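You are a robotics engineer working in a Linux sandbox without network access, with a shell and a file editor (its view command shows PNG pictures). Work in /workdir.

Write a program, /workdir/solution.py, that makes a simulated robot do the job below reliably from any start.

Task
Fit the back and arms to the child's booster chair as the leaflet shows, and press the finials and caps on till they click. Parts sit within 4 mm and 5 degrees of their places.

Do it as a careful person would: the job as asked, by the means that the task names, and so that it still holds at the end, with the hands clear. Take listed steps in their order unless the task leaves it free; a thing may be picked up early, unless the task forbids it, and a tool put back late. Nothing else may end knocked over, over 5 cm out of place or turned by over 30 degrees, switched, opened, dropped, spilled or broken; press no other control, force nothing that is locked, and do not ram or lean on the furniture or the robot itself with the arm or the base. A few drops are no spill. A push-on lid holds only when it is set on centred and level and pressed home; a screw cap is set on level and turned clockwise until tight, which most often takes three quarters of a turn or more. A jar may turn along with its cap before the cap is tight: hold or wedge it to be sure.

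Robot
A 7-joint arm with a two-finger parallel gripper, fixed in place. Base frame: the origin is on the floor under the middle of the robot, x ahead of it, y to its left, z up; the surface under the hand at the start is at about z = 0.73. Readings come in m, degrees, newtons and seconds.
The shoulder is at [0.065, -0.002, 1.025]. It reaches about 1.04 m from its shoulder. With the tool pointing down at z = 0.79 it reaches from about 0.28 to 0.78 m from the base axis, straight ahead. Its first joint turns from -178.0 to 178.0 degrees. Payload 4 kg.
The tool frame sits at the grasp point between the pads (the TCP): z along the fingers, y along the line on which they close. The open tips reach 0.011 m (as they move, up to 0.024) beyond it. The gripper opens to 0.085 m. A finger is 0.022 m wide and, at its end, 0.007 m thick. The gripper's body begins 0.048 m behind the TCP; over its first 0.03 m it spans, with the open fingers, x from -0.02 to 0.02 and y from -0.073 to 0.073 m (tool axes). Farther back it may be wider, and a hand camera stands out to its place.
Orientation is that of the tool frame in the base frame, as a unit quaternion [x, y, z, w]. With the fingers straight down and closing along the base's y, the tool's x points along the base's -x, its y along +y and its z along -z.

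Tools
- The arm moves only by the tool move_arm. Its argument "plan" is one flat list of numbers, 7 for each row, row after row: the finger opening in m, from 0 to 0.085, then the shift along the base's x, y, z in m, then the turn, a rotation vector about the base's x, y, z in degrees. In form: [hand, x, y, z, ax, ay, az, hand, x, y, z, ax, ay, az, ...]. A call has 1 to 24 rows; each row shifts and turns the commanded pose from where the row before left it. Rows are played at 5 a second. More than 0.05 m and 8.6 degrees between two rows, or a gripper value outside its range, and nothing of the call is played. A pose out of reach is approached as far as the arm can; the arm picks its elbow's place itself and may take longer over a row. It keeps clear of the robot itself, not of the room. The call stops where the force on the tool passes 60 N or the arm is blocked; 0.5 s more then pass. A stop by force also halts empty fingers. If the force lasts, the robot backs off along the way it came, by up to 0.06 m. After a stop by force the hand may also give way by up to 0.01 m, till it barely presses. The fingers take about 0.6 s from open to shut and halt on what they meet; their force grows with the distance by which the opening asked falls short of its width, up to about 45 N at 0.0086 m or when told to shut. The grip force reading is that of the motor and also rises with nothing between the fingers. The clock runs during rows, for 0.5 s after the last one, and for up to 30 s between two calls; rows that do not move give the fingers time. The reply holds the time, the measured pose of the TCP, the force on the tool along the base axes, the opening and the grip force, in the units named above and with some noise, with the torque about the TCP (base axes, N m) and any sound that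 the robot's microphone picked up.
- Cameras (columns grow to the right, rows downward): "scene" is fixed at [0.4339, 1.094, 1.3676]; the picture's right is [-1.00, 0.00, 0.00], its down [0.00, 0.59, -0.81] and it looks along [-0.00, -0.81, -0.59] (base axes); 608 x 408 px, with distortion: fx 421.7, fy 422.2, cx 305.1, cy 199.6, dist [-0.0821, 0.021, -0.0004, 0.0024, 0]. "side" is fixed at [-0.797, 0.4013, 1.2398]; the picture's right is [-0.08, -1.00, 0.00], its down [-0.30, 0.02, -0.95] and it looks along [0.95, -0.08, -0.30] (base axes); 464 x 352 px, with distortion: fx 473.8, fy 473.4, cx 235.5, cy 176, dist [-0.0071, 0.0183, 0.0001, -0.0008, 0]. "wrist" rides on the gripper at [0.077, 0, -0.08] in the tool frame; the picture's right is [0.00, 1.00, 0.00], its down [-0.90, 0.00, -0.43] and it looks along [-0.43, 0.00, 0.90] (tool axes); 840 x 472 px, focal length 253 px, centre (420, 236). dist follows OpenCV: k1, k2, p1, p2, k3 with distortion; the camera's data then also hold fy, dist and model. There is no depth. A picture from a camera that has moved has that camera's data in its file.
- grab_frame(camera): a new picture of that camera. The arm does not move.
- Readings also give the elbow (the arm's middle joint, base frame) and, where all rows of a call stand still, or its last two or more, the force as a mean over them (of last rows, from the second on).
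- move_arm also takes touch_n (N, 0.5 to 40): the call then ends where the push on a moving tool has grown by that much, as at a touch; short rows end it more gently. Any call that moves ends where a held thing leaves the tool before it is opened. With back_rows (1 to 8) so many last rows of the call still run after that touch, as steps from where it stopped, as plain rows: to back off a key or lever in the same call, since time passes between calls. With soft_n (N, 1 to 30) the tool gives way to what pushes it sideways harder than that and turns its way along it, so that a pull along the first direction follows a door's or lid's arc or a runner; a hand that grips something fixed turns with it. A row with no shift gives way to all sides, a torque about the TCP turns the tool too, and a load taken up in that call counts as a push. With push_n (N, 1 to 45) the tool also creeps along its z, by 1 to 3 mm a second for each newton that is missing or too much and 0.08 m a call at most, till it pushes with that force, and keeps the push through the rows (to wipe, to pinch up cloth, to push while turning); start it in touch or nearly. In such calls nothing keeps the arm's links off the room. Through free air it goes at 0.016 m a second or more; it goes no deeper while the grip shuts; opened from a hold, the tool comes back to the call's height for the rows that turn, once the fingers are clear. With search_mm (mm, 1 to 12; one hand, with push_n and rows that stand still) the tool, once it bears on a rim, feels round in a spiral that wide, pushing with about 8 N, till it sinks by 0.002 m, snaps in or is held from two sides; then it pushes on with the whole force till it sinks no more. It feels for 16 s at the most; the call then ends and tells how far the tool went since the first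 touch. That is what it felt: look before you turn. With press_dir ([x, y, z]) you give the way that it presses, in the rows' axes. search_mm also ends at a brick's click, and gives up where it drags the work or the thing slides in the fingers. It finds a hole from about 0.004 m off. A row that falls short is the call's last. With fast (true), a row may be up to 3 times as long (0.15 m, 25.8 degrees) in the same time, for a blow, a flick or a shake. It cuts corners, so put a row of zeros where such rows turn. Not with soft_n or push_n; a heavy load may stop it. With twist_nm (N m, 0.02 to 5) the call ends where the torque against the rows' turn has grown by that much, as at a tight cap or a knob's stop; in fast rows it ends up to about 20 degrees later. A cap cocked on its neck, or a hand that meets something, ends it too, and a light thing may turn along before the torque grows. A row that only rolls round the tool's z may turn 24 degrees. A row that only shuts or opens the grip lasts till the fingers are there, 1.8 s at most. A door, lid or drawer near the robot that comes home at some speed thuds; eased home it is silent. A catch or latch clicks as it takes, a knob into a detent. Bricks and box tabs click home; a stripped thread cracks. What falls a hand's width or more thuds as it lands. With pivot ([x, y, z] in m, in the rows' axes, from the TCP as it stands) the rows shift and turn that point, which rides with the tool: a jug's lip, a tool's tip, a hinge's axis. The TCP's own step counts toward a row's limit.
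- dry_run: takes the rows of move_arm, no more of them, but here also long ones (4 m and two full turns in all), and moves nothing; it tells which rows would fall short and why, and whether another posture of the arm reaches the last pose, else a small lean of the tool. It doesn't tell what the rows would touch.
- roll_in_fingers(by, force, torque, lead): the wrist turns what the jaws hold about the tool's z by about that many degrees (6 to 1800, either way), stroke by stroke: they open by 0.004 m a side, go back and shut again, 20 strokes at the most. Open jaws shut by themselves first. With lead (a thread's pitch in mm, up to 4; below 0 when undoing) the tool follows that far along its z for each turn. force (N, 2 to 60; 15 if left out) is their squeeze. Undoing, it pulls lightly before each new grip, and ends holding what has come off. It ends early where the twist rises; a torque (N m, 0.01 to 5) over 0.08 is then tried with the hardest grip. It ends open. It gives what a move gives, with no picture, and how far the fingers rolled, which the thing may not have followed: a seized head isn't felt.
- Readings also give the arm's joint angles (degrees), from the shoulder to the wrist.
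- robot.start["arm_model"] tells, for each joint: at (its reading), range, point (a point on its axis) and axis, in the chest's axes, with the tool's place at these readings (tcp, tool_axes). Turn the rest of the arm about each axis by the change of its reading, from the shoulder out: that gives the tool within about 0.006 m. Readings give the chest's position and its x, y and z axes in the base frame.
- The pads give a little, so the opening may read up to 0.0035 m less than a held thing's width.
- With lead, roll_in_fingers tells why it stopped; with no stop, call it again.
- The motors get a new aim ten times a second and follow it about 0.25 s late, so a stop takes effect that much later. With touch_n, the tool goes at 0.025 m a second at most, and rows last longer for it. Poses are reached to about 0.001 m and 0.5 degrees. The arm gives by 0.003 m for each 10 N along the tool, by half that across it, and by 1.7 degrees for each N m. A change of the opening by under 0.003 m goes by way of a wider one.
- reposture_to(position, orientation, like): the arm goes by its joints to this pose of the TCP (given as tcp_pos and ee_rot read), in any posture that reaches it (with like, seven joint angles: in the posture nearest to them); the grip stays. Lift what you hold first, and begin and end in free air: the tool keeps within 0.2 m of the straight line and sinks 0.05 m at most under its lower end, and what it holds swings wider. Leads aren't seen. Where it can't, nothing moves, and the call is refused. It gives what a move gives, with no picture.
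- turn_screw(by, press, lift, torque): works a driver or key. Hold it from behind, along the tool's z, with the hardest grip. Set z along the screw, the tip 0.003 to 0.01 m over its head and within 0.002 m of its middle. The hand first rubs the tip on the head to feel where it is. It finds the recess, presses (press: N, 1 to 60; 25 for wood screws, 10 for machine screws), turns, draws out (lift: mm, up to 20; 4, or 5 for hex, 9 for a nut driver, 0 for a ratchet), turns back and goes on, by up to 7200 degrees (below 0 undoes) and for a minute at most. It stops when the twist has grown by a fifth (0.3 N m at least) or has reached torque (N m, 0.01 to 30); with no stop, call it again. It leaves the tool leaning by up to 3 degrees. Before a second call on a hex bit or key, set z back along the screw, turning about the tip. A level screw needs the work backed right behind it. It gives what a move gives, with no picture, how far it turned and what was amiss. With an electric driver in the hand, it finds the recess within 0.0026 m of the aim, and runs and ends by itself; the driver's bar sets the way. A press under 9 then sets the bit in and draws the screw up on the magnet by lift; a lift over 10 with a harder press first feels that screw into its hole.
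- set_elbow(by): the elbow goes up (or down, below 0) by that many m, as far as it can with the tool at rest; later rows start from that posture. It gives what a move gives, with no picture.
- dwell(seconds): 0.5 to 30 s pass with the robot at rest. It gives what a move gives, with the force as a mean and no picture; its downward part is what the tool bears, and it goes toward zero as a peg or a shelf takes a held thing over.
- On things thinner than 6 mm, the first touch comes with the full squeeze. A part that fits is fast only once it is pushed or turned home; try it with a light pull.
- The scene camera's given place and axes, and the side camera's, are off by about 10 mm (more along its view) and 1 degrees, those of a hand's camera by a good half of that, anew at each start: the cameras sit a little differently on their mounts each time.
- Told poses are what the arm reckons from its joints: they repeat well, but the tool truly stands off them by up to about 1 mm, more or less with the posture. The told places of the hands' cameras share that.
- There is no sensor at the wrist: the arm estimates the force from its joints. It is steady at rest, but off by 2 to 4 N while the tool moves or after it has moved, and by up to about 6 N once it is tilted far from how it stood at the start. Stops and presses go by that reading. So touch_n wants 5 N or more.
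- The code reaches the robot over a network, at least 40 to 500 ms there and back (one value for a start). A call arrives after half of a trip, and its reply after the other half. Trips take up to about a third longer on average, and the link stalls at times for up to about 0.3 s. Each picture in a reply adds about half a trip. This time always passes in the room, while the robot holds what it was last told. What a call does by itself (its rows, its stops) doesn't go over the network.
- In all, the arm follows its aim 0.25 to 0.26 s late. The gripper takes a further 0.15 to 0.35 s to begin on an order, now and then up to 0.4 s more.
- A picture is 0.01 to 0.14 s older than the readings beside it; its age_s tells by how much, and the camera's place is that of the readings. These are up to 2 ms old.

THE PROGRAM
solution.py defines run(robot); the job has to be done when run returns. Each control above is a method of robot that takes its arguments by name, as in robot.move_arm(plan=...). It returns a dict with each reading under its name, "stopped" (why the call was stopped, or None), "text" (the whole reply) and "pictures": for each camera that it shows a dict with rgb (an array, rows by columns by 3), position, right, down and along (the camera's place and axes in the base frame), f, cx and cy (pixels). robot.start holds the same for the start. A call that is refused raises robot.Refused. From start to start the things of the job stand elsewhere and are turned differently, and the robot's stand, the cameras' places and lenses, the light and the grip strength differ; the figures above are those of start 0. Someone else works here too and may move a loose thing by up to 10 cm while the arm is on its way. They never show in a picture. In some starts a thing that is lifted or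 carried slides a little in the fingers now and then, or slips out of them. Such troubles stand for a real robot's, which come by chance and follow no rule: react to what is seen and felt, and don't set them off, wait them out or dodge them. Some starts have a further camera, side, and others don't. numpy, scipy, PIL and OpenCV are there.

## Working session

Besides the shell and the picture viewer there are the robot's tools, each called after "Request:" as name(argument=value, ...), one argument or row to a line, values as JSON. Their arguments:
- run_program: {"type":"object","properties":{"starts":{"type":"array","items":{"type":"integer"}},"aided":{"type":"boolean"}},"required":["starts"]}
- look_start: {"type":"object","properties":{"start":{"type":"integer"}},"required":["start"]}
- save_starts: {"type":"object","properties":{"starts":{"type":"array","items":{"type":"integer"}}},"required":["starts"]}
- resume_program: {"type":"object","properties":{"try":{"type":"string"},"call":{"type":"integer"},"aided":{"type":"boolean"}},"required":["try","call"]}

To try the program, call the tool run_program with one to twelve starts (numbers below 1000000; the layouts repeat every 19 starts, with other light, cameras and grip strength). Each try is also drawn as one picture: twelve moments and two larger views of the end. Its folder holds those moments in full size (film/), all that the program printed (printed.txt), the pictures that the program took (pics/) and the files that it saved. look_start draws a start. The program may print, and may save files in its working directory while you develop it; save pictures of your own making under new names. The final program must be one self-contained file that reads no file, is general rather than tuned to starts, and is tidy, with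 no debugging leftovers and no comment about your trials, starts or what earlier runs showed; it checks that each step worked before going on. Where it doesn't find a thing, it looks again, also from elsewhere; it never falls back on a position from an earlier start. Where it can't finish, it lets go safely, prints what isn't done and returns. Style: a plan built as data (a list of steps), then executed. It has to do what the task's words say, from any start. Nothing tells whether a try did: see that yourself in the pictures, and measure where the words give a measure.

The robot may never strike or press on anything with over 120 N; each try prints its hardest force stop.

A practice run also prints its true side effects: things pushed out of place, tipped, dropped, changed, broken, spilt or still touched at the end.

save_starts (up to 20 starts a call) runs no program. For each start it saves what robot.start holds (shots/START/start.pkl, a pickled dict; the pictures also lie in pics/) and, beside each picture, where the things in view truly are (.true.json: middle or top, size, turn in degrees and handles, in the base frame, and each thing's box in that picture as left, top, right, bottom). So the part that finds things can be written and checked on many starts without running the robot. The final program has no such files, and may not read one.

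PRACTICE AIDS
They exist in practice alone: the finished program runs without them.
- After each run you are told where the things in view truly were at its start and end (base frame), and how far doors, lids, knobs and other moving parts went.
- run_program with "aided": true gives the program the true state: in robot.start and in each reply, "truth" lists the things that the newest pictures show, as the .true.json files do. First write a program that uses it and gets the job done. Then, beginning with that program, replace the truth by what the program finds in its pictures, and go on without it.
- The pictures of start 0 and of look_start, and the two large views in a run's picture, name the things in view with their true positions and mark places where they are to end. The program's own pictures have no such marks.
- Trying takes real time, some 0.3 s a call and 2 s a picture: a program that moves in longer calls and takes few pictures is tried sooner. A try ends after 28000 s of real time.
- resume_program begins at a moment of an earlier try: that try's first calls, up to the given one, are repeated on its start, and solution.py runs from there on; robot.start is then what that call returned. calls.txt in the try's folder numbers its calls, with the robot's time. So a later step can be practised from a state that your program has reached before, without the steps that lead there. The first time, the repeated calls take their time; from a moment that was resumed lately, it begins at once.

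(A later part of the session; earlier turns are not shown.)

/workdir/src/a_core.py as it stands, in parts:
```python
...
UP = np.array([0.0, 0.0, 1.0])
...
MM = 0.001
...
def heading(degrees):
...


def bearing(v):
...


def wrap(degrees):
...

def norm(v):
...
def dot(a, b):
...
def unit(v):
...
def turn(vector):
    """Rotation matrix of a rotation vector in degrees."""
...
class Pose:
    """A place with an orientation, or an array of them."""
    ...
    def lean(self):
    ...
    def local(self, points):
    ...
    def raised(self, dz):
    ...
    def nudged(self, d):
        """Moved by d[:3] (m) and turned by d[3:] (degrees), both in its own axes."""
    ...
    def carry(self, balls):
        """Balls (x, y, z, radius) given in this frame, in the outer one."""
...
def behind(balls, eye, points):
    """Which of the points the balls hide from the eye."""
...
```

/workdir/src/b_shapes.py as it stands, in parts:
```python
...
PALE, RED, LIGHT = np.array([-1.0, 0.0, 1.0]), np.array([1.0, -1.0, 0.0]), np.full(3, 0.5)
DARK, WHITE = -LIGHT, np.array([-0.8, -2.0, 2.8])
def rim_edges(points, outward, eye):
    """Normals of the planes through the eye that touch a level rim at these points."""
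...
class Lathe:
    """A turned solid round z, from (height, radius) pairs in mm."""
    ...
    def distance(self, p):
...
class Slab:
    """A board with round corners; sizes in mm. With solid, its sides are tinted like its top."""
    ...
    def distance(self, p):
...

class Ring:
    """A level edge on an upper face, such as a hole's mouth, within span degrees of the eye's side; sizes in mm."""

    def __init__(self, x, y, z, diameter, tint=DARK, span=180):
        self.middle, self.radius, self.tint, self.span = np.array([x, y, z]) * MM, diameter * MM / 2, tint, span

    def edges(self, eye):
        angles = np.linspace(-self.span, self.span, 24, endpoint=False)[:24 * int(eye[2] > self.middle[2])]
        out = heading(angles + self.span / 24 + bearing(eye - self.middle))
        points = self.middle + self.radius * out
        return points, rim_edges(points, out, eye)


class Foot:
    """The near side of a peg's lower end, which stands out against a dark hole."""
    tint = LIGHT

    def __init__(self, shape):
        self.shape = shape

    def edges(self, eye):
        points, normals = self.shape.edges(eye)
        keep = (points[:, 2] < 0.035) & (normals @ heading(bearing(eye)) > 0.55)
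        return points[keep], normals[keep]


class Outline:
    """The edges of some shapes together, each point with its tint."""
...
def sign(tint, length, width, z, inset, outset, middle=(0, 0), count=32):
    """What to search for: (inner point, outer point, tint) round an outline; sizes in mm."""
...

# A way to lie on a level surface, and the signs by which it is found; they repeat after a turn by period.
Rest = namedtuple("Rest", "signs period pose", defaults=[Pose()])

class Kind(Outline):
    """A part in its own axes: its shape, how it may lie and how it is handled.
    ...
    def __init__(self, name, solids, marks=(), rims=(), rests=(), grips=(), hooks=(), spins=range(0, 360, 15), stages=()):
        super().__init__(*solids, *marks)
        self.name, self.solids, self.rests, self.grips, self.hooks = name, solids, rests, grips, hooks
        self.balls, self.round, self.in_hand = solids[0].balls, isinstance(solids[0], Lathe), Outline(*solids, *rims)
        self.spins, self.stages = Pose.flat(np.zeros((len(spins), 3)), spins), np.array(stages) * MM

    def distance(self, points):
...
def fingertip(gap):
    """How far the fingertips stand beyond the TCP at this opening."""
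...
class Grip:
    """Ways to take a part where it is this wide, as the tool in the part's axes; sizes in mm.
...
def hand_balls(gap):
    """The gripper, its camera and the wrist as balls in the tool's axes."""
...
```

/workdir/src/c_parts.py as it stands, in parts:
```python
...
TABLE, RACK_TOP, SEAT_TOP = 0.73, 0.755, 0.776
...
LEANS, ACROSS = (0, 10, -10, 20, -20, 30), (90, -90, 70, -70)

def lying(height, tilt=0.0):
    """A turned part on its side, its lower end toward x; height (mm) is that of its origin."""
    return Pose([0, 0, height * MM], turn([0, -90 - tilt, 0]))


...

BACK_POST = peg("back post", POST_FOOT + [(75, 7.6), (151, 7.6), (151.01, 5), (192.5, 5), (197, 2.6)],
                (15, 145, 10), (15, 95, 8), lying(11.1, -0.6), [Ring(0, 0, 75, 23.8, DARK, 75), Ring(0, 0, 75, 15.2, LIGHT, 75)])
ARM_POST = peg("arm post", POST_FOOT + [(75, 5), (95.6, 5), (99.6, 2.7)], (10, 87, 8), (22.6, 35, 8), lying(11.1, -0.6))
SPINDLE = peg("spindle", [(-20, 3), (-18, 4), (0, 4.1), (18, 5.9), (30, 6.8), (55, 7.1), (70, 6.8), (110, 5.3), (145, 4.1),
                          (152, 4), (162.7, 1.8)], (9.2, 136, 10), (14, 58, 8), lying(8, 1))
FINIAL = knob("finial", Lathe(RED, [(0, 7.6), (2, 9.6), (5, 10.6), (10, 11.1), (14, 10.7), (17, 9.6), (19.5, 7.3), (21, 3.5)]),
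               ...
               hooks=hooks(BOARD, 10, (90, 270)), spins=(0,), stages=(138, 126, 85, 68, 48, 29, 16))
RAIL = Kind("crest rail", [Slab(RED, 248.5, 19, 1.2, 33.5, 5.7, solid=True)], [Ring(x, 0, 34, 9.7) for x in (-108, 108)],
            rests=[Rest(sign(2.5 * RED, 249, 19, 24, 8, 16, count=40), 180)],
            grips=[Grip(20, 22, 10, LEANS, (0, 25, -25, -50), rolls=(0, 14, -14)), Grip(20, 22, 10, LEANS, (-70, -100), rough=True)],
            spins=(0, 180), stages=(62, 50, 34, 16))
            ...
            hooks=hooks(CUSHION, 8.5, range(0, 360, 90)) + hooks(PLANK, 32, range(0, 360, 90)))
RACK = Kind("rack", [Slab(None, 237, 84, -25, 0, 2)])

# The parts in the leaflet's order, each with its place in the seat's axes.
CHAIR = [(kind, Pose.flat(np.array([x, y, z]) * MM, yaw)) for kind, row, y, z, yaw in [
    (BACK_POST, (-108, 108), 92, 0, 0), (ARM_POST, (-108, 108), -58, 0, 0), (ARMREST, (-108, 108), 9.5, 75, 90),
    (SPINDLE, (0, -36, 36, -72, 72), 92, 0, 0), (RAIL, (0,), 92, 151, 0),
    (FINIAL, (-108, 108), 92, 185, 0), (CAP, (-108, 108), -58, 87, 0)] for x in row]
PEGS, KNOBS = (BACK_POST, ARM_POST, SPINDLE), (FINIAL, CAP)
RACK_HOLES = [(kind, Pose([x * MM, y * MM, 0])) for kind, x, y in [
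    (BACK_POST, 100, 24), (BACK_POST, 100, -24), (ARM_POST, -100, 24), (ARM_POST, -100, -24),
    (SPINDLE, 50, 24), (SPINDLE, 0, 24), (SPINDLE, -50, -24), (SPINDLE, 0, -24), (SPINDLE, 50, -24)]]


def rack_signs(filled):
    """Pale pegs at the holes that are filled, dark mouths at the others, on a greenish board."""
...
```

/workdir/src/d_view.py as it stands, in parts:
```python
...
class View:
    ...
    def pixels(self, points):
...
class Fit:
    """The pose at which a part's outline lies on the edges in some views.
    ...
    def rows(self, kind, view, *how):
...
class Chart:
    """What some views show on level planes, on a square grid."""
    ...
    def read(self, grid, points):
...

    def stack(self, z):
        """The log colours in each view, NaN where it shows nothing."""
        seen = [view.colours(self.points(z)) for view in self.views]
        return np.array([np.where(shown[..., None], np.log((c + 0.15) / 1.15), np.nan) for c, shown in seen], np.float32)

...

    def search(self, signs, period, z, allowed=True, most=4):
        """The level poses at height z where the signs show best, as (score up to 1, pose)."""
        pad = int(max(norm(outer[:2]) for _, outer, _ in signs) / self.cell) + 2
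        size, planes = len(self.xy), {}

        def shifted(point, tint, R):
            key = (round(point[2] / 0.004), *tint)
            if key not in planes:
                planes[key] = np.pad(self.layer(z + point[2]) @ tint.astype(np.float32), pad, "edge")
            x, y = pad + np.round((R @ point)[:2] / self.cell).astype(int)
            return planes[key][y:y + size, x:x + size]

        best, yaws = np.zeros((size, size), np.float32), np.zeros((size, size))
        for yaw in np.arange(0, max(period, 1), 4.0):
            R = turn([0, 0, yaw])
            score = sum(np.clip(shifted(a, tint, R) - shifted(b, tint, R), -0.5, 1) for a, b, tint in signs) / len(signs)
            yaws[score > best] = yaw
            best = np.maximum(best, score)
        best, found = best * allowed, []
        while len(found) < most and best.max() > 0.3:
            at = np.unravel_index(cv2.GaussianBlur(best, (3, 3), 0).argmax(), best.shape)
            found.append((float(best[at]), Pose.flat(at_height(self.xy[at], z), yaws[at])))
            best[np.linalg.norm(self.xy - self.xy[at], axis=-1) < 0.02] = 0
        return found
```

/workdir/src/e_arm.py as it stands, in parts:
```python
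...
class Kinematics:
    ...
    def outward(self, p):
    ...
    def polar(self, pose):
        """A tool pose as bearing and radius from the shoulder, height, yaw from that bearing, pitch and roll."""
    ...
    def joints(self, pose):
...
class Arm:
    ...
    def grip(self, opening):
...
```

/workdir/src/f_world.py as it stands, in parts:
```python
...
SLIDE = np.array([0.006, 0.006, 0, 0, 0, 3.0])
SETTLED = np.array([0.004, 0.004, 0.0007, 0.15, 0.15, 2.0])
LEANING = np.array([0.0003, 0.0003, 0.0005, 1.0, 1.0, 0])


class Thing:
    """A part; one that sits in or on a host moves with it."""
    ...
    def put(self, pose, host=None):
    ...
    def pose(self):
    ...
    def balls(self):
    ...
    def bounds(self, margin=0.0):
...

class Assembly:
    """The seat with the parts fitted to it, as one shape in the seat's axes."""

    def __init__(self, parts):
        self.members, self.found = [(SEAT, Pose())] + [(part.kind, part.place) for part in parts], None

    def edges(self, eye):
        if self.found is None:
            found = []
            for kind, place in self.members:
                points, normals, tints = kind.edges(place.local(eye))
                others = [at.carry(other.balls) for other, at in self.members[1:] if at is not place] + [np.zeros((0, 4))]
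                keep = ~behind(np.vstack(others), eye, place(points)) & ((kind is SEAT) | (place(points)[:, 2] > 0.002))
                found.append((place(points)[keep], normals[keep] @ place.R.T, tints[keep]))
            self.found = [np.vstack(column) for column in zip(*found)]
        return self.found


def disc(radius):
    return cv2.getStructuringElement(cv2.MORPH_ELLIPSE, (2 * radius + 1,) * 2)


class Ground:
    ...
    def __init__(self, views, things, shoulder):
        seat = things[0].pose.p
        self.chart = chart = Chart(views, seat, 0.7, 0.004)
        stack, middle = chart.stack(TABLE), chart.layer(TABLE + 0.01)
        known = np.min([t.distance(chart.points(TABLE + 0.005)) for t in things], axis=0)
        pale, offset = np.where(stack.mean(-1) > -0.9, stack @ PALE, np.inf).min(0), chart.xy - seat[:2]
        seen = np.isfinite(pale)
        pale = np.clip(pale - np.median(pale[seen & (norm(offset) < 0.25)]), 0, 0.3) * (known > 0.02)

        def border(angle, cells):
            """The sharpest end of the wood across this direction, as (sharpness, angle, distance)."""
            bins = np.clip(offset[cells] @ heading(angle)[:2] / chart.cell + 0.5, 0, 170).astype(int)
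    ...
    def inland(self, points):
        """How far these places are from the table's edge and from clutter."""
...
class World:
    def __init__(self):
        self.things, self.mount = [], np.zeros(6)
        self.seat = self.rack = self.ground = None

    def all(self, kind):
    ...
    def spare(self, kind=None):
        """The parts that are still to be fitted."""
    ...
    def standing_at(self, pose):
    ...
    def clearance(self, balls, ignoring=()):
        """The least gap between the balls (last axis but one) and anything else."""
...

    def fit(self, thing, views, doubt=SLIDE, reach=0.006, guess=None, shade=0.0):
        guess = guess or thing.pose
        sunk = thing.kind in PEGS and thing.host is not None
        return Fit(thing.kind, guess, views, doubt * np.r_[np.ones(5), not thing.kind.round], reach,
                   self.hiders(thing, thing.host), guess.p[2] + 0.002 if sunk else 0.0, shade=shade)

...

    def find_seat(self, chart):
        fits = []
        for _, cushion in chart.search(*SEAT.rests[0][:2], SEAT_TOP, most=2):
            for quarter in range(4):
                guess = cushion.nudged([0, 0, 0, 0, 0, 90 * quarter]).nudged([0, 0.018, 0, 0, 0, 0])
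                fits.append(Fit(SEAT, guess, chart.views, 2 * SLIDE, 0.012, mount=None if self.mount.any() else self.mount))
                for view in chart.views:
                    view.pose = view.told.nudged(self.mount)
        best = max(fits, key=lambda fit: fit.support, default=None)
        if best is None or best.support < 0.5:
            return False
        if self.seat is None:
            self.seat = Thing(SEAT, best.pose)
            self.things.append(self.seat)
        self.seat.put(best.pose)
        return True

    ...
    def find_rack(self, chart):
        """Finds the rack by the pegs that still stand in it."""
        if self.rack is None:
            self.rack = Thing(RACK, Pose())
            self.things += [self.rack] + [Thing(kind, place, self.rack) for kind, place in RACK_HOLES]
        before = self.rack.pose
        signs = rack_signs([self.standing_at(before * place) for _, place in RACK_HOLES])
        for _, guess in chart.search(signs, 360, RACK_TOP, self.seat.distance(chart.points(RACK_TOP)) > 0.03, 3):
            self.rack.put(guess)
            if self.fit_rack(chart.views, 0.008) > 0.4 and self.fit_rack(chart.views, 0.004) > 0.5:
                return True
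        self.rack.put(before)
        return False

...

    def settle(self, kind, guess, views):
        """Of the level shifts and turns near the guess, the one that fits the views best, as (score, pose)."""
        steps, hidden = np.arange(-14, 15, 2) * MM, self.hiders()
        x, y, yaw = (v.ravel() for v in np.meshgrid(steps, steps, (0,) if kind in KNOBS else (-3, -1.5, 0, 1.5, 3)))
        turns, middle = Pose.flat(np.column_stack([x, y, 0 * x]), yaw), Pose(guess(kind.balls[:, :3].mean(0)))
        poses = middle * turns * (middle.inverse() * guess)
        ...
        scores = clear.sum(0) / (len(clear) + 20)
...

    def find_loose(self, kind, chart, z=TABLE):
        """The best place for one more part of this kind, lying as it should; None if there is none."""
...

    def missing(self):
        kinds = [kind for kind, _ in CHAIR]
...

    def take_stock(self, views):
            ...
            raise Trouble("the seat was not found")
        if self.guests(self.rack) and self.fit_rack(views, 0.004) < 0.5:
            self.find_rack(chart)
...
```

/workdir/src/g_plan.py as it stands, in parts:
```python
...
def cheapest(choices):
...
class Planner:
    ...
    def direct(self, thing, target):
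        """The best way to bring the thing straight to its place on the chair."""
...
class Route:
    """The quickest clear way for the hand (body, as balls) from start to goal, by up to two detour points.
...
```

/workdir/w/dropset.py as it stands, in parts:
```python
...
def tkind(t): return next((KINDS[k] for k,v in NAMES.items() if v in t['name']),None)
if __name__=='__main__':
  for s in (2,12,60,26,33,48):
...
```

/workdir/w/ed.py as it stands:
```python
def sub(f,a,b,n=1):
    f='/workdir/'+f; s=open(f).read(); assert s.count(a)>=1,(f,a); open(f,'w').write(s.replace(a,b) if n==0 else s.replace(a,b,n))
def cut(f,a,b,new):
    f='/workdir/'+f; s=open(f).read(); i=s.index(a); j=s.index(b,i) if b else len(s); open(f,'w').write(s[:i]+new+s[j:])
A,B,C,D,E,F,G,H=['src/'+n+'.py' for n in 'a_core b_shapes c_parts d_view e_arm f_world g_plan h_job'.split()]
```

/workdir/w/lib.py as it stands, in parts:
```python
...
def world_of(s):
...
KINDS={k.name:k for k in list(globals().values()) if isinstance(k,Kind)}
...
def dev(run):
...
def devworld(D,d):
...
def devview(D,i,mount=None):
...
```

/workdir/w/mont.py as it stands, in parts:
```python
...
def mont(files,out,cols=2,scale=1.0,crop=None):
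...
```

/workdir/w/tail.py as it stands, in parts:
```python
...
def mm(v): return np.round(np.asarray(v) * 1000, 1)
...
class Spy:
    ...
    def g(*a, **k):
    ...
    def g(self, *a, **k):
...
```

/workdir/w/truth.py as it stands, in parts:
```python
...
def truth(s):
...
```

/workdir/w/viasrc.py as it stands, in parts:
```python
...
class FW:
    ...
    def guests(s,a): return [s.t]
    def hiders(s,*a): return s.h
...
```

```bash
cd /workdir; sed -n '562,577p' runs/025_start12/dev.txt | cut -c1-260; cat > w/t.py <<'E'
from lib import *
D=dev('025_start12'); d=D['states'][77]; W=devworld(D,d); P=Planner(W,W.kin); kind,place=CHAIR[11]
ch=cheapest(P.direct(t,W.seat.pose*place) for t in W.spare(kind)); th=ch.thing; tool=th.pose*ch.grasp
over=max(th.bounds()[1][2],SEAT_TOP+0.012)+0.012+fingertip(ch.grip.opening)-tool.p[2]
st=Pose(*d['aim']); body=np.vstack([hand_balls(d['gap']),hand_balls(ch.grip.opening)])
R=Route(W,W.kin,st,tool.raised(over),body)
print(np.round(W.kin.polar(st),3))
for p in R.rows:
    b=p.carry(body); g=W.ground.distance(b[:,:3])-b[:,3]; i=g.argmin()
    print(np.round(W.kin.polar(p),3),round(float(W.clearance(b)),3),round(g[i],3),np.round(body[i],3),np.round(W.kin.joints(p)))
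E
python3 w/t.py
```

```text
[291 491.3] PIC 104 wrist
[292 493.7]   move 6  [0.4493 1.0304] [71  0  0  0] F [1.5, 1.2, -0.4] T [0.08, 0.22, -0.13] gap 0.0
[293 493.7] PIC 105 wrist
[294 495.9]   move 5  [0.4501 1.0301] [46  0  0  0] F [2.0, 1.0, 0.0] T [-0.05, 0.35, -0.25] gap 0.0
[295 495.9] PIC 106 wrist
[296 497.9]   move 4  [0.45 1.03] [26  0  0  0] F [0.9, 0.9, -1.4] T [0.03, 0.19, -0.17] gap 0.0
[297 497.9] PIC 107 wrist
[298 497.9] PIC 108 scene
[298 497.9] == take (state 77) cost 1.8 crest rail
[299 501.2]   move 7  [0.662  0.8648] [20 19 12 -1] F [0.2, -1.6, 5.2] T [0.19, -0.01, -0.1] gap 36.4 stops so far: 1 stopped in row 7: the arm was blocked (hand on something outside); the commanded pose is now the measured one
[299 501.2] !!  take a move ended early (stopped in row 7: the arm was blocked (hand on something outside); the commanded pose is now the measured one)
[300 502.9]   move 1  [0.6625 0.8646] [20 19 12 -1] F [0.5, 0.0, -1.0] T [0.1, -0.1, -0.23] gap 47.2 stops so far: 1
[301 504.0]   move 2  [0.6605 0.9124] [20 19 12  0] F [2.9, 1.0, -0.1] T [0.04, 0.31, -0.05] gap 47.2 stops so far: 1
[301 504.0] == take (state 78) cost 1.6 finial
[302 508.6]   move 17  [0.5283 0.8186] [76 -1 10  1] F [1.9, 0.9, 0.0] T [0.1, 0.21, -0.04] gap 37.2 stops so far: 1
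[303 508.6] PIC 109 wrist
[26.018  0.45   1.03  -0.003  0.112  0.026]
[25.304  0.479  1.     2.561  1.524  0.022] 0.031 0.139 [ 0.056  0.032 -0.15   0.02 ] [25. 24.  0. 84. -0. 70.  3.]
[24.589  0.508  0.971  5.126  2.937  0.018] 0.037 0.124 [ 0.     0.056 -0.074  0.012] [24. 28.  0. 83. -0. 65.  5.]
[23.874  0.536  0.941  7.691  4.35   0.015] 0.04 0.108 [ 0.     0.056 -0.074  0.012] [24. 33.  0. 82. -1. 61.  8.]
[23.16   0.565  0.911 10.256  5.762  0.011] 0.04 0.091 [ 0.     0.056 -0.074  0.012] [23. 37.  0. 80. -1. 58. 11.]
[22.445  0.594  0.882 12.821  7.175  0.007] 0.04 0.073 [ 0.     0.056 -0.074  0.012] [22. 42.  0. 77. -2. 55. 15.]
[21.731  0.623  0.852 15.386  8.587  0.004] 0.04 0.055 [ 0.     0.056 -0.074  0.012] [21. 47.  0. 73. -3. 52. 18.]
[21.016  0.651  0.822 17.951 10.     0.   ] 0.034 0.036 [ 0.     0.056 -0.074  0.012] [19. 52.  0. 69. -4. 50. 22.]
```

```bash
cd /workdir; cat > w/t.py <<'E'
from lib import *
from dropset import tkind
D=dev('025_start12'); d=D['states'][77]; W=devworld(D,d)
for t in D['pics'][108]['truth']:
    if 'spindle' in t['name'] or 'rail' in t['name']: print(t['name'],t['centre'],t['tilt'])
print(np.round(W.kin.pose([20,0.662,0.8648,19,12,-1]).p,3), [ (t.kind.name,np.round(t.pose.p,3)) for t in W.things if t.kind in (SPINDLE,RAIL)])
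for t in D['pics'][109]['truth']:
    if 'spindle' in t['name'] or 'rail' in t['name']: print(t['name'],t['centre'],t['tilt'])
E
python3 w/t.py
```

```text
chair spindle [0.495, 0.314, 0.846] 0
chair spindle [0.514, 0.345, 0.846] 0
chair spindle [0.593, 0.241, 0.826] 0
chair spindle [0.534, 0.375, 0.846] 0
chair spindle [0.454, 0.321, 0.795] 92
red crest rail [0.689, 0.253, 0.747] 0
[0.682 0.226 0.865] [('spindle', array([0.515, 0.342, 0.776])), ('spindle', array([0.534, 0.372, 0.775])), ('spindle', array([0.496, 0.312, 0.776])), ('crest rail', array([0.689, 0.251, 0.73 ]))]
chair spindle [0.495, 0.314, 0.846] 0
chair spindle [0.514, 0.345, 0.846] 0
chair spindle [0.608, 0.252, 0.826] 3
chair spindle [0.534, 0.375, 0.846] 0
chair spindle [0.454, 0.321, 0.795] 92
red crest rail [0.689, 0.253, 0.747] 0
```

```bash
cd /workdir; cp -r src w/src_old5; cat > w/t.py <<'E'
from lib import *
ims=[]
for s,k0,c in ((12,123,(0.358,0.426,0.799)),(33,115,(0.222,0.514,0.741)),(33,102,(0.636,0.218,0.74)),(26,105,(0.543,-0.004,0.784))):
    D=dev(f'025_start{s}')
    for i in range(k0,k0+11):
        v,W=devview(D,i); p=v.pixels(np.array(c)); h=22 if k0!=102 else 80
        ims.append(cv2.resize(cv2.getRectSubPix(np.ascontiguousarray(v.rgb[:,:,::-1]),(2*h,2*h),tuple(np.clip(p,0,839).astype(float))),(150,150),interpolation=cv2.INTER_CUBIC))
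mont(ims,'pics/m.png',11,1)
E
python3 w/t.py 2>&1 | grep -v -i warn; python3 - <<'E'
import sys; sys.path.insert(0,'/workdir/w')
from lib import *
for s in range(19):
    T=truth(s); S=[t for t in T if 'seat' in t['name']][0]
    print(s,np.round(S['centre'][:2],2),'rel yaw',round(wrap(S['yaw']+90-bearing(np.array(S['centre'])-[0.065,0,0]))),end=' | ')
E
```

```text
0 [0.45 0.43] rel yaw 2 | 1 [0.39 0.46] rel yaw -101 | 2 [0.34 0.48] rel yaw -15 | 3 [0.49 0.41] rel yaw 0 | 4 [0.41 0.41] rel yaw -5 | 5 [0.46 0.59] rel yaw -90 | 6 [0.47 0.51] rel yaw -99 | 7 [0.71 0.1 ] rel yaw -10 | 8 [0.37 0.44] rel yaw -10 | 9 [0.42 0.4 ] rel yaw -2 | 10 [0.4  0.45] rel yaw -6 | 11 [0.31 0.47] rel yaw -17 | 12 [0.43 0.42] rel yaw -80 | 13 [0.54 0.45] rel yaw 93 | 14 [0.4 0.4] rel yaw -4 | 15 [0.46 0.54] rel yaw -103 | 16 [0.51 0.36] rel yaw 3 | 17 [0.69 0.09] rel yaw -89 | 18 [0.38 0.5 ] rel yaw -12 | 
```

View /workdir/pics/m.png

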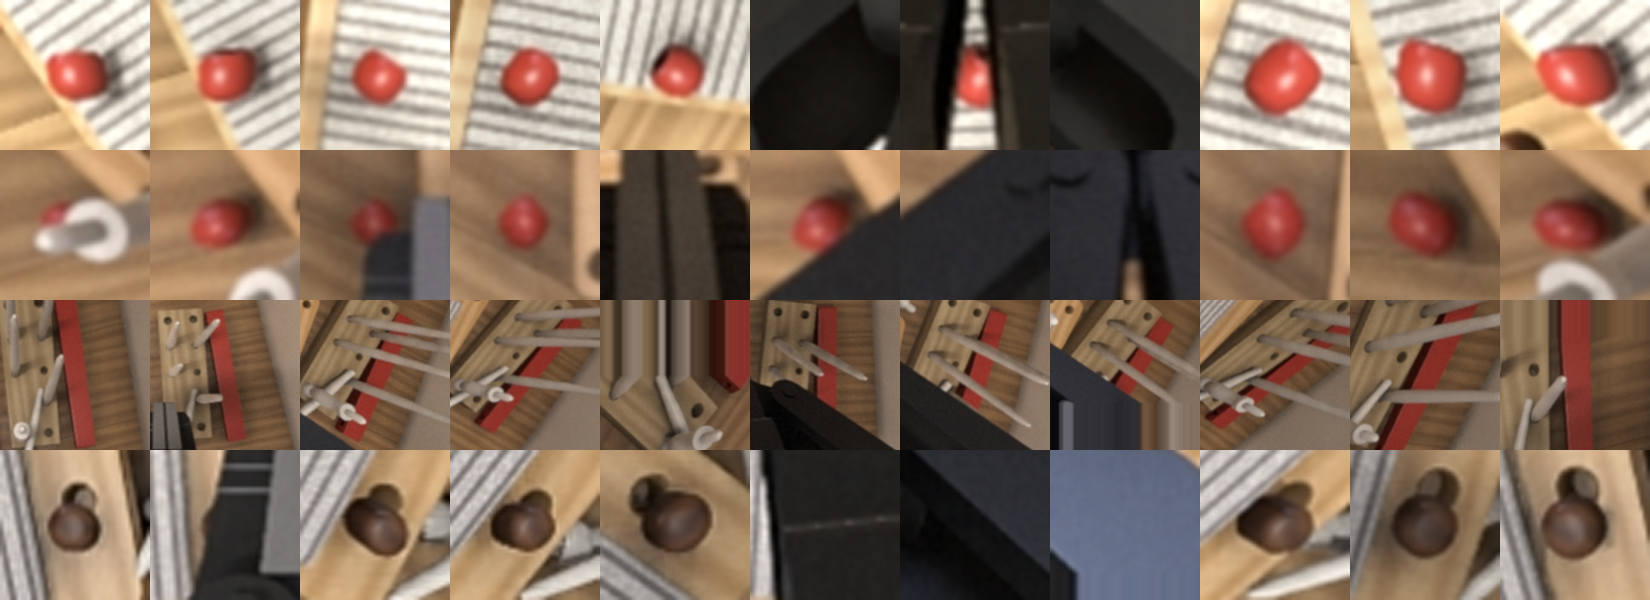

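```bash
cd /workdir; cat > w/t.py <<'E'
from lib import *
for s in range(19):
    try: W,K=world_of(s)
    except KeyError: continue
    print(s,round(wrap(W.seat.pose.yaw+90-K.outward(W.seat.pose.p))),end=' | ')
print()
for s,k in ((2,65),(60,71)):
    D=dev(f'025_start{s}'); V=[devview(D,i)[0] for i in range(k,k+11)]; W=devview(D,k)[1]
    for kind,pl in RACK_HOLES:
        if W.standing_at(W.rack.pose*pl): continue
        r=[Fit(Outline(Ring(0,0,0,d)),W.rack.pose*pl,V,np.array([.002,.002,0,0,0,0]),0.003,W.hiders(W.rack)) for d in (8,9,10,11,12,13,14,15,16)]
        print(kind.name,np.round([f.support for f in r],2),r[4].count,np.round((r[4].pose.p-(W.rack.pose*pl).p)*1000,1))
E
python3 w/t.py 2>&1 | grep -v -i warn
```

```text
0 2 | 1 -100 | 2 -15 | 3 1 | 4 -5 | 5 -90 | 6 -98 | 7 -10 | 8 -10 | 9 -1 | 10 -6 | 11 -17 | 12 -80 | 13 94 | 14 -4 | 15 -103 | 16 4 | 17 -89 | 18 -11 | 
back post [0.46 0.43 0.46 0.49 0.71 0.9  0.96 0.93 0.59] 80 [ 2.3 -1.1  0. ]
back post [0.48 0.57 0.61 0.69 0.7  0.79 0.88 0.87 0.67] 88 [ 0.4 -1.2  0. ]
arm post [0.5  0.57 0.59 0.66 0.74 0.93 0.94 0.9  0.73] 86 [-2.   1.8  0. ]
arm post [0.44 0.45 0.49 0.62 0.84 0.88 0.95 0.88 0.66] 82 [-3.6  1.8  0. ]
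spindle [0.52 0.62 0.83 0.91 0.94 0.79 0.55 0.4  0.32] 84 [-0.5  0.6  0. ]
spindle [0.47 0.61 0.9  0.93 0.96 0.74 0.47 0.32 0.28] 78 [-2.6  0.6  0. ]
spindle [0.52 0.64 0.88 0.88 0.9  0.79 0.46 0.39 0.32] 96 [-1.5 -0.4  0. ]
spindle [0.27 0.23 0.22 0.3  0.3  0.4  0.41 0.44 0.31] 95 [-1.2 -1.2  0. ]
back post [0.57 0.62 0.59 0.58 0.7  0.76 0.95 0.98 0.9 ] 108 [-0.7  0.5  0. ]
back post [0.51 0.44 0.46 0.47 0.59 0.84 0.89 0.92 0.77] 81 [-1.5 -1.2  0. ]
arm post [0.6  0.47 0.55 0.51 0.6  0.86 0.99 1.   0.87] 83 [-1.  -0.5  0. ]
arm post [0.45 0.49 0.46 0.45 0.53 0.84 1.   1.   0.96] 79 [ 0.  -0.1  0. ]
spindle [0.49 0.54 0.66 0.87 0.97 0.93 0.63 0.39 0.34] 125 [-0.3 -1.   0. ]
spindle [0.52 0.51 0.74 0.85 0.91 0.82 0.64 0.44 0.39] 95 [-0.3 -1.3  0. ]
spindle [0.5  0.42 0.6  0.78 0.84 0.8  0.54 0.38 0.31] 99 [-0.3 -1.   0. ]
spindle [0.42 0.51 0.68 0.77 0.82 0.77 0.46 0.38 0.35] 99 [-0.3 -0.8  0. ]
```

```bash
cd /workdir; cat > w/e1.py <<'E'
from ed import *
# rings on any face
cut(B,'class Ring:','class Foot:','''class Ring:
    """A level edge such as a hole's mouth, on a face that looks up (1) or down (-1); sizes in mm.

    Only the part within span degrees of the eye's side counts."""

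    def __init__(self, x, y, z, diameter, tint=DARK, span=180, face=1):
        self.middle, self.radius = np.array([x, y, z]) * MM, diameter * MM / 2
        self.tint, self.span, self.face = tint, span, face

    def edges(self, eye):
        in_sight = self.face * unit(eye - self.middle)[2] > 0.1
        out = heading(np.linspace(-1, 1, 49)[1:48 * int(in_sight):2] * self.span + bearing(eye - self.middle))
        points = self.middle + self.radius * out
        return points, rim_edges(points, out, eye)


''')
sub(B,'''# A way to lie on a level surface, and the signs by which it is found; they repeat after a turn by period.
''','''# A way to lie on a level surface, and the signs by which it is found; they look alike after a turn by period.
''')
sub(B,'''        self.balls, self.round, self.in_hand = solids[0].balls, isinstance(solids[0], Lathe), Outline(*solids, *rims)
''','''        self.balls, self.round, self.in_hand = solids[0].balls, isinstance(solids[0], Lathe), Outline(*solids, *rims)
        self.middle = self.balls[:, :3].mean(0)
''')
cut(C,'def lying(','BACK_POST =','''def lying(shape, pitch):
    """A turned part on its side (90) or upside down (180) with its middle over the origin."""
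    middle = (shape.z[0] + shape.z[-1]) / 2 * UP
    return Pose(shape.r.max() * UP if pitch < 180 else middle, turn([0, -pitch, 0])) * Pose(-middle)


def peg(name, profile, grip, waists, rims=()):
    shape = Lathe(WHITE, profile)
    width = 2 * shape.r.max() / MM
    signs = sign(1.2 * PALE + 2 * LIGHT, np.ptp(shape.z) / MM, width, width / 2, width / 2 - 1, 6, count=28)
    return Kind(name, [shape], rims=rims, rests=[Rest(signs, 180, lying(shape, 90))], stages=(42, 29),
                grips=[Grip(*grip, LEANS + (-30, -45, -60))] + [Grip(*waist, 8, ACROSS, rough=True) for waist in waists])


def knob(name, shape, grip, tint):
    signs = sign(tint, grip[0], grip[0], grip[1], 7, 10, count=8)
    return Kind(name, [shape], [Ring(0, 0, 0, 10.5, face=-1)], stages=(28, 16),
                rests=[Rest(signs, 0), Rest(signs, 45, lying(shape, 90)), Rest(signs, 0, lying(shape, 180))],
                grips=[Grip(*grip, LEANS + (-30, -45)), Grip(*grip, LEANS[:3], (-7, 7), rough=True),
                       Grip(*grip, (-60, -90, 90, -120, -150, 150), rough=True)])


''')
sub(C,"(15, 145, 10), (15, 95, 8), lying(11.1, -0.6), [Ring","(15, 145, 10), [(15, 95), (22.6, 35), (15, 130)], [Ring")
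sub(C,"(10, 87, 8), (22.6, 35, 8), lying(11.1, -0.6))","(10, 87, 8), [(22.6, 35), (12, -10)])")
sub(C,"(9.2, 136, 10), (14, 58, 8), lying(8, 1))","(9.2, 136, 10), [(14, 58), (12, 20), (11, 105)])")
sub(C,'''[Ring(x, 0, 34, 9.7) for x in (-108, 108)],
            rests=[Rest(sign(2.5 * RED, 249, 19, 24, 8, 16, count=40), 180)],''','''[Ring(x, 0, 34, 9.7) for x in (-108, 108)] + [Ring(36 * i, 0, 1, 9.7, face=-1) for i in range(-3, 4)],
            rests=[Rest(sign(2.5 * RED, 249, 19, 24, 8, 16, count=40), 180),
                   Rest(sign(2.5 * RED, 249, 33, 14, 8, 12, count=40), 180, Pose([0, 0.0173, 0.0095], turn([90, 0, 0]))),
                   Rest(sign(2.5 * RED, 249, 19, 24, 8, 16, count=40), 180, Pose([0, 0, 0.0347], turn([180, 0, 0])))],''')
sub(C,'''RAIL = Kind("crest rail", [Slab(RED, 248.5, 19, 1.2, 33.5, 5.7, solid=True)], [''','''RAIL = Kind("crest rail", [Slab(RED, 248.5, 19, 1.2, 33.5, 5.7, solid=True)],
            [''')
sub(C,'''RACK = Kind("rack", [Slab(None, 237, 84, -25, 0, 2)])
''','')
sub(C,'''    (SPINDLE, 50, 24), (SPINDLE, 0, 24), (SPINDLE, -50, -24), (SPINDLE, 0, -24), (SPINDLE, 50, -24)]]
''','''    (SPINDLE, 50, 24), (SPINDLE, 0, 24), (SPINDLE, -50, -24), (SPINDLE, 0, -24), (SPINDLE, 50, -24)]]
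RACK = Kind("rack", [Slab(None, 237, 84, -25, 0, 2)], [Ring(*place.p / MM, 11 if kind is SPINDLE else 14) for kind, place in RACK_HOLES])
''')
cut(D,'    def stack(self, z):','    def search(self','''    def stack(self, points):
        """The log colours of these places in each view, NaN where it shows nothing."""
        seen = [view.colours(points) for view in self.views]
        return np.array([np.where(shown[..., None], np.log((c + 0.15) / 1.15), np.nan) for c, shown in seen], np.float32)

    def colours(self, points):
        """The median over the views; the table's colour where none shows anything."""
        stack = np.sort(self.stack(points), axis=0)
        count = np.isfinite(stack).sum(0, keepdims=True)
        return np.nan_to_num(sum(np.take_along_axis(stack, np.maximum(i, 0), 0)[0] for i in ((count - 1) // 2, count // 2)) / 2)

    def layer(self, z):
        key = round(z / 0.004)
        if key not in self.layers:
            self.layers[key] = self.colours(self.points(z))
        return self.layers[key]

''')
open('/workdir/'+D,'a').write('''    def climb(self, signs, pose, long):
        """The pose near this one at which the signs show best, as (score, pose); a long thing may slope."""
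        inner, outer, tints = map(np.array, zip(*signs))
        points, random = np.pad([inner, outer], ((0, 0), (0, 0), (0, 1))).reshape(-1, 4), np.random.default_rng(0)
        least = np.array([0.0015, 0.0006, 0.001, 0, 0.6 * long, 0.4 * long])
        steps = random.normal(size=(400, 6)) * least * [16 if long else 3, 8, 10, 0, 20, 10]
        for _ in range(7):
            poses = pose * Pose(steps[:, :3], Rotation.from_rotvec(steps[:, 3:], degrees=True).as_matrix())
            inside, outside = np.split(self.colours(poses.carry(points)[..., :3]), 2, axis=1)
            contrast = dot(inside - outside, tints)
            scores = np.clip(contrast, -0.5, 1).mean(1)
            order = np.argsort(-scores - np.clip(contrast, -0.5, 2).mean(1) / 2)[:20]
            best = steps[order]
            steps = best.mean(0) + random.normal(size=(150, 20)) @ (best - best.mean(0)) / 4 + random.normal(size=(150, 6)) * least
        return scores[order[0]], poses[order[0]]


''')
sub(D,'''        return found


    def climb''','''        return found

    def climb''')
sub(F,"chart.stack(TABLE),","chart.stack(chart.points(TABLE)),")
cut(F,'class Assembly:','def disc(','''class Assembly:
    """A host with parts that stand on it, as one shape in the host's axes."""

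    def __init__(self, host, parts):
        self.members, self.found = [(host.kind, Pose())] + [(part.kind, part.place) for part in parts], {}

    def edges(self, eye):
        key = next((seen for seen in self.found if norm(eye - seen) < 0.02), tuple(eye))
        if key not in self.found:
            found = []
            for kind, place in self.members:
                points, normals, tints = kind.edges(place.local(eye))
                others = [at.carry(other.balls) for other, at in self.members[1:] if at is not place] + [np.zeros((0, 4))]
                keep = ~behind(np.vstack(others), eye, place(points)) & ((not kind.grips) | (place(points)[:, 2] > 0.002))
                found.append((place(points)[keep], normals[keep] @ place.R.T, tints[keep]))
            self.found[key] = [np.vstack(column) for column in zip(*found)]
        return self.found[key]


''')
E
cd w; python3 e1.py; cd ..; grep -n "return found" -A4 src/d_view.py | head -20; tail -5 src/d_view.py
```

```text
199:        return found
200-
201-    def climb(self, signs, pose, long):
202-        """The pose near this one at which the signs show best, as (score, pose); a long thing may slope."""
203-        inner, outer, tints = map(np.array, zip(*signs))
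            best = steps[order]
            steps = best.mean(0) + random.normal(size=(150, 20)) @ (best - best.mean(0)) / 4 + random.normal(size=(150, 6)) * least
        return scores[order[0]], poses[order[0]]
```

```bash
cd /workdir; cat > w/e2.py <<'E'
from ed import *
sub(F,'''LEANING = np.array([0.0003, 0.0003, 0.0005, 1.0, 1.0, 0])
''','''LEANING = np.array([0.0003, 0.0003, 0.0005, 1.0, 1.0, 0])
FALLEN = np.array([0.004, 0.004, 0.003, 3.0, 3.0, 3.0])
ROLLED = np.array([0.004, 0.004, 0.002, 0, 0, 15.0])
''')
cut(F,'    def fit(self, thing','    def find_seat(','''    def fit(self, thing, views, doubt=None, reach=0.006, shade=0.0):
        """Unless told otherwise, a loose thing may have slid, and one that stands in a hole may lean."""
        kind, pose = thing.kind, thing.pose
        doubt = (LEANING if thing.host else SLIDE) if doubt is None else doubt
        spins, sunk = not (kind.round and abs(pose.R[2, 2]) > 0.7), kind in PEGS and thing.host is not None
        return Fit(kind, pose, views, doubt * np.r_[np.ones(5), spins], reach, self.hiders(thing, thing.host),
                   pose.p[2] + 0.002 if sunk else 0.0, frame=pose if thing.host else Pose(pose(kind.middle)), shade=shade)

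    def fit_host(self, host, views, doubt=SLIDE, reach=0.005, ignoring=()):
        """The pose of the seat or the rack, by the parts on it as well."""
        parts = [t for t in self.guests(host) if t not in ignoring]
        return Fit(Assembly(host, parts), host.pose, views, doubt, reach, self.hiders(host, *parts))

''')
cut(F,'''        before = self.rack.pose
''','    def settle(','''        before, fits = self.rack.pose, []
        signs = rack_signs([self.standing_at(before * place) for _, place in RACK_HOLES])
        for _, guess in chart.search(signs, 360, RACK_TOP, self.seat.distance(chart.points(RACK_TOP)) > 0.03, 3):
            self.rack.put(guess)
            fits.append(self.fit_host(self.rack, chart.views, reach=0.008))
        best = max(fits, key=lambda fit: fit.support, default=None)
        found = best is not None and best.support > 0.5
        self.rack.put(best.pose if found else before)
        return found

''')
sub(F,'"""Finds the rack by the pegs that still stand in it."""','"""Finds the rack by its holes and the pegs that still stand in them."""')
sub(F,"Pose(guess(kind.balls[:, :3].mean(0)))","Pose(guess(kind.middle))")
cut(F,'    def find_loose(','    def missing(','''    def vacant(self, points, gap):
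        return (np.min([t.distance(points) for t in self.things], axis=0) > gap) & (self.ground.chart.read(self.ground.edge, points) > -0.02)

    def free_holes(self, kind):
        """The places in the rack and on the seat that would take a part of this kind, as (host, pose)."""
        takers = [kind] if kind not in PEGS else PEGS if kind is SPINDLE else [BACK_POST, ARM_POST]
        places = [(host, host.pose * place) for host, holes in ((self.rack, RACK_HOLES), (self.seat, CHAIR))
                  for other, place in holes if other in takers]
        return [(host, pose) for host, pose in places if not self.standing_at(pose)]

    def find_loose(self, kind, chart):
        """One more part of this kind that lies on the table as it should; None if there is none."""
        places, rest = chart.points(TABLE + 0.012), kind.rests[0]
        allowed = self.vacant(places, 0.008) & (self.ground.inland(places) > -0.012)
        found = [self.settle(kind, guess.nudged([0, 0, 0, 0, 0, yaw]) * rest.pose, chart.views)
                 for _, guess in chart.search(rest.signs, rest.period, TABLE, allowed, 16 if kind in KNOBS else 8)
                 for yaw in range(0, 360, rest.period or 360)]
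        fits = [self.fit(Thing(kind, pose), chart.views, reach=0.003) for _, pose in sorted(found, key=lambda f: -f[0])[:3]]
        best = max(fits, key=lambda fit: fit.support, default=None)
        return Thing(kind, best.pose) if best and best.support > 0.68 else None

    def landings(self, kind, rest, chart):
        """A few poses, at any height and slope, at which the chart may show a part of this kind that rests so."""
        found = [chart.climb(rest.signs, pose, kind not in KNOBS) for z in np.linspace(TABLE, SEAT_TOP + 0.012, 6)
                 for _, pose in chart.search(rest.signs, rest.period, z, self.vacant(chart.points(z + 0.01), 0.003), 3)]
        best = []
        for _, pose in sorted(found, key=lambda f: -f[0]):
            if self.vacant((pose * rest.pose)(kind.balls[:, :3]), 0.0).mean() > 0.7 and all(norm(pose.p - b.p) > 0.015 for b in best):
                best.append(pose)
        return [pose.nudged([0, 0, 0, 0, 0, yaw]) * rest.pose for pose in best[:3] for yaw in range(0, 360, rest.period or 360)]

    def find_fallen(self, kind, chart):
        """One more part of this kind, wherever and however it has come to rest; None if there is none."""
        things = [Thing(kind, pose) for rest in kind.rests for pose in self.landings(kind, rest, chart)]
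        things += [Thing(kind, pose, host) for host, pose in self.free_holes(kind)]
        fits = [self.fit(thing, chart.views, 2 * LEANING if thing.host else ROLLED if kind in KNOBS else FALLEN, shade=0.5)
                for thing in things]
        self.debug = list(zip(things, fits))
        fit, thing = max(zip(fits, things), key=lambda f: (f[0].support - 0.45) * f[0].count, default=(None, None))
        return Thing(kind, fit.pose, thing.host) if fit and fit.support > 0.5 else None

''')
cut(F,'        if self.guests(self.rack) and self.fit_rack',None,'''        fit = self.fit_host(self.rack, views)
        if fit.support > 0.55:
            self.rack.put(fit.pose)
        else:
            self.find_rack(chart)
        for thing in self.spare():
            if thing.host in (None, self.rack, self.seat):
                fit = self.fit(thing, views, reach=0.004)
                if fit.support > (0.35 if thing.host else 0.6):
                    thing.put(fit.pose, thing.host)
                elif fit.count > 30:
                    self.things.remove(thing)
        for kind in self.missing():
            thing = None if kind in PEGS or kind in self.dropped else self.find_loose(kind, chart)
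            self.things += filter(None, [thing or self.find_fallen(kind, chart)])


''')
sub(F,"self.things, self.mount = [], np.zeros(6)","self.things, self.dropped, self.mount = [], set(), np.zeros(6)")
E
cd w; python3 e2.py; cd ..; cat > w/dropbench.py <<'E'
from lib import *
from dropset import tkind
def mid(th): return th.pose((th.kind.balls[:,:3].min(0)+th.kind.balls[:,:3].max(0))/2)
def nearest(T,th):
    c=mid(th); C=[t for t in T if tkind(t) is th.kind]
    if not C: return 9,None
    t=min(C,key=lambda t:norm(t['centre']-c)); return norm(t['centre']-c),t
if __name__=='__main__':
 for s in sys.argv[2:]:
    D=dev(f'{sys.argv[1]}_start{s}'); earlier=[]
    for d in D['states']:
        if d['name']!='dropped': continue
        k0,k1=d['pics']; T=D['pics'][k1-1]['truth']; W=devworld(D,d); kind=KINDS[d['kind']]; t0=time.time()
        V=[devview(D,i)[0] for i in range(k0,min(k0+8,k1-1))]; ch=Chart(V,W.seat.pose.p,0.52,0.004)
        f=W.fit_host(W.rack,V); r=f'rack {f.support:.2f}'
        if f.support>0.55: W.rack.put(f.pose)
        else: r+=str(W.find_rack(ch))
        for t in W.guests(W.rack):
            f=W.fit(t,V,reach=0.004); t.put(f.pose,t.host); r+=f' {f.support:.2f}'
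        for t in T:   # earlier drops of other kinds stay unknown
            pass
        print(s,k0,kind.name,r)
        for n in range(W.missing().count(kind)):
            th=W.find_fallen(kind,ch)
            L=sorted(W.debug,key=lambda x:-(x[1].support-0.45)*x[1].count); rows=[]
            for t,f in L:
                e,u=nearest(T,Thing(kind,f.pose)); 
                if len(rows)<2 or (e>0.012 and not any(x[0]>0.012 for x in rows)): rows.append((e,f"{f.support:.2f}/{f.count} e{e*1000:.0f} lean {f.pose.lean:.0f}{'H' if t.host else ''} t{u and u['tilt']}"))
            print('     ',' | '.join(x[1] for x in rows),f'{time.time()-t0:.0f}s')
            if th: W.things.append(th)
E
cd w; (python3 dropbench.py 025 2 12 60 > /tmp/a.txt 2>&1 &  python3 dropbench.py 025 26 33 48 > /tmp/b.txt 2>&1; wait); cat /tmp/a.txt /tmp/b.txt
```

```text
2 65 spindle rack 0.71 0.69
      0.81/446 e1 lean 0H t0 | 0.52/689 e460 lean 88 t0 6s
2 78 spindle rack 0.78
      0.79/495 e1 lean 0H t0 | 0.55/703 e463 lean 89 t0 5s
      0.55/703 e463 lean 89 t0 | 0.52/694 e459 lean 89 t0 10s
2 91 crest rail rack 0.76
      0.87/856 e1 lean 2 t0 | 0.87/857 e1 lean 2 t0 | 0.36/833 e36 lean 87 t0 11s
2 104 finial rack 0.76
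      0.32/209 e366 lean 90 t0 | 0.31/199 e367 lean 90 t0 6s
2 117 finial rack 0.76
      0.90/201 e3 lean 90 t90 | 0.88/198 e2 lean 90 t90 | 0.31/200 e366 lean 90 t0 6s
      0.69/200 e5 lean 180 t0 | 0.71/145 e4 lean 90 t0 | 0.31/200 e366 lean 90 t0 10s
2 130 cap rack 0.74
      0.80/48 e307 lean 0 t0 | 0.41/77 e305 lean 180 t0 5s
2 143 cap rack 0.76
      0.74/46 e324 lean 0 t0 | 0.37/71 e320 lean 180 t0 4s
      0.44/152 e343 lean 90 t0 | 0.36/56 e310 lean 0 t0 8s
12 84 spindle rack 0.78 0.69
      0.73/538 e2 lean 0H t0 | 0.30/165 e570 lean 56 t0 5s
12 97 spindle rack 0.84
      0.80/485 e8 lean 91 t92 | 0.72/542 e3 lean 0H t0 | 0.30/129 e594 lean 54 t0 5s
      0.72/542 e3 lean 0H t0 | 0.43/740 e77 lean 89 t0 9s
12 110 finial rack 0.08True
      0.55/158 e405 lean 90 t0 | 0.54/166 e405 lean 90 t0 6s
12 123 finial rack 0.06True
      0.81/144 e2 lean 90 t90 | 0.64/193 e4 lean 180 t90 | 0.32/192 e302 lean 0 t90 6s
      0.45/139 e340 lean 90 t90 | 0.43/138 e340 lean 90 t90 11s
12 136 cap rack 0.22True
      0.49/80 e12 lean 90 t0 | 0.47/84 e12 lean 90 t0 6s
60 71 spindle rack 0.81 0.76
      0.88/732 e1 lean 92 t92 | 0.73/715 e2 lean 88 t92 | 0.49/487 e105 lean 90 t0 6s
60 84 spindle rack 0.87
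      0.83/738 e1 lean 89 t90 | 0.70/745 e4 lean 90 t90 | 0.28/32 e526 lean 57 t0 5s
      0.51/586 e172 lean 83 t90 | 0.45/558 e173 lean 99 t90 10s
60 97 crest rail rack 0.62
      0.84/851 e0 lean 92 t90 | 0.92/702 e0 lean 88 t90 | 0.60/953 e48 lean 91 t90 11s
60 110 finial rack 0.64
      0.92/105 e3 lean 0 t0 | 0.89/104 e4 lean 90 t0 | 0.46/113 e13 lean 90 t0 7s
60 123 finial rack 0.64
      0.82/152 e2 lean 90 t0 | 0.86/133 e1 lean 0 t0 | 0.47/122 e14 lean 90 t0 6s
      0.78/149 e4 lean 180 t0 | 0.94/100 e3 lean 0 t0 | 0.47/122 e14 lean 90 t0 11s
60 136 cap rack 0.63
      0.47/189 e447 lean 90 t0 | 0.42/177 e499 lean 90 t0 5s
26 25 back post rack 0.55True 0.76 0.69 0.65 0.70 0.68 0.73
      0.39/687 e463 lean 93 t0 | 0.29/471 e503 lean 73 t0 8s
26 38 arm post rack 0.50False 0.69 0.20 0.49 0.57 0.70
      0.79/382 e2 lean 1H t0 | 0.44/118 e76 lean 79 t0 8s
26 51 armrest rack 0.52True 0.81 0.80 0.65 0.72 0.79
      0.92/955 e2 lean 3 t0 | 0.79/965 e2 lean 3 t0 | 0.38/773 e264 lean 2 t0 6s
26 64 armrest rack 0.49False 0.69 0.09 0.24 0.59 0.71
      0.93/871 e2 lean 2 t0 | 0.82/976 e1 lean 2 t0 | 0.56/889 e195 lean 8 t0 6s
      0.82/976 e1 lean 2 t0 | 0.73/962 e1 lean 2 t0 | 0.56/889 e195 lean 8 t0 9s
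26 77 spindle rack 0.47False 0.80 0.82 0.59 0.76
      0.83/722 e2 lean 85 t84 | 0.66/711 e8 lean 95 t84 | 0.46/753 e56 lean 102 t84 7s
26 92 finial rack 0.55 0.77 0.83 0.77
      0.97/113 e3 lean 0 t0 | 0.83/139 e5 lean 90 t0 | 0.40/193 e144 lean 90 t0 6s
26 105 cap rack 0.54True 0.78 0.83 0.75
      0.50/192 e486 lean 90 t0 | 0.47/192 e487 lean 90 t0 6s
33 24 back post rack 0.64 0.79 0.67 0.58 0.64 0.57 0.58
      0.80/1087 e0 lean 90 t90 | 0.38/1132 e2 lean 89 t90 | 0.19/463 e262 lean 1H t90 6s
33 37 arm post rack 0.64 0.68 0.65 0.65 0.59 0.57
      0.87/232 e0 lean 0H t0 | 0.42/717 e283 lean 89 t0 6s
33 50 armrest rack 0.63 0.68 0.65 0.68 0.58 0.55
      0.98/1021 e1 lean 4 t0 | 0.95/720 e2 lean 3 t0 | 0.55/963 e203 lean 12 t0 5s
33 63 armrest rack 0.61 0.68 0.61 0.64 0.57 0.59
      0.91/1091 e2 lean 6 t5 | 0.80/1080 e1 lean 6 t5 | 0.59/973 e245 lean 10 t0 5s
      0.91/1088 e2 lean 6 t5 | 0.80/1080 e1 lean 6 t5 | 0.59/973 e245 lean 10 t0 8s
33 76 spindle rack 0.63 0.69 0.65 0.56 0.56
      0.76/437 e1 lean 4H t4 | 0.28/137 e361 lean 125 t0 6s
33 89 spindle rack 0.62 0.67 0.65 0.50
      0.68/522 e1 lean 93 t93 | 0.73/421 e1 lean 4H t4 | 0.23/152 e355 lean 125 t0 5s
      0.73/422 e1 lean 4H t4 | 0.52/511 e11 lean 86 t93 | 0.48/542 e14 lean 92 t93 10s
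33 102 crest rail rack 0.68 0.70 0.73 0.62
      0.69/931 e1 lean 95 t90 | 0.76/717 e1 lean 86 t90 | 0.24/681 e67 lean 88 t90 11s
33 115 finial rack 0.68 0.69 0.79 0.59
      0.97/100 e1 lean 90 t90 | 0.92/106 e2 lean 90 t90 | 0.36/79 e52 lean 0 t90 6s
33 128 cap rack 0.70 0.72 0.75 0.65
      0.42/78 e238 lean 90 t0 | 0.42/73 e239 lean 90 t0 5s
48 22 back post rack 0.49False 0.76 0.49 0.19 0.58 0.54 0.49
      0.42/899 e405 lean 87 t0 | 0.31/626 e274 lean 78 t0 8s
48 35 arm post rack 0.40False 0.36 0.15 0.25 0.41 0.38
      0.80/188 e1 lean 1H t0 | 0.37/236 e99 lean 66 t0 8s
48 48 armrest rack 0.40False 0.38 0.15 0.25 0.42 0.34
      0.92/726 e2 lean 4 t0 | 0.79/721 e2 lean 5 t0 | 0.58/894 e256 lean 8 t0 6s
48 63 crest rail rack 0.51True 0.64 0.50 0.53
      0.83/818 e0 lean 88 t90 | 0.83/813 e0 lean 88 t90 | 0.45/833 e16 lean 9 t90 11s
48 76 finial rack 0.51True 0.62 0.52 0.51
      0.79/240 e4 lean 180 t0 | 0.79/216 e4 lean 90 t0 | 0.36/90 e435 lean 90 t0 6s
48 89 cap rack 0.50True 0.61 0.47 0.53
      0.57/96 e146 lean 180 t0 | 0.61/61 e148 lean 0 t0 6s
```

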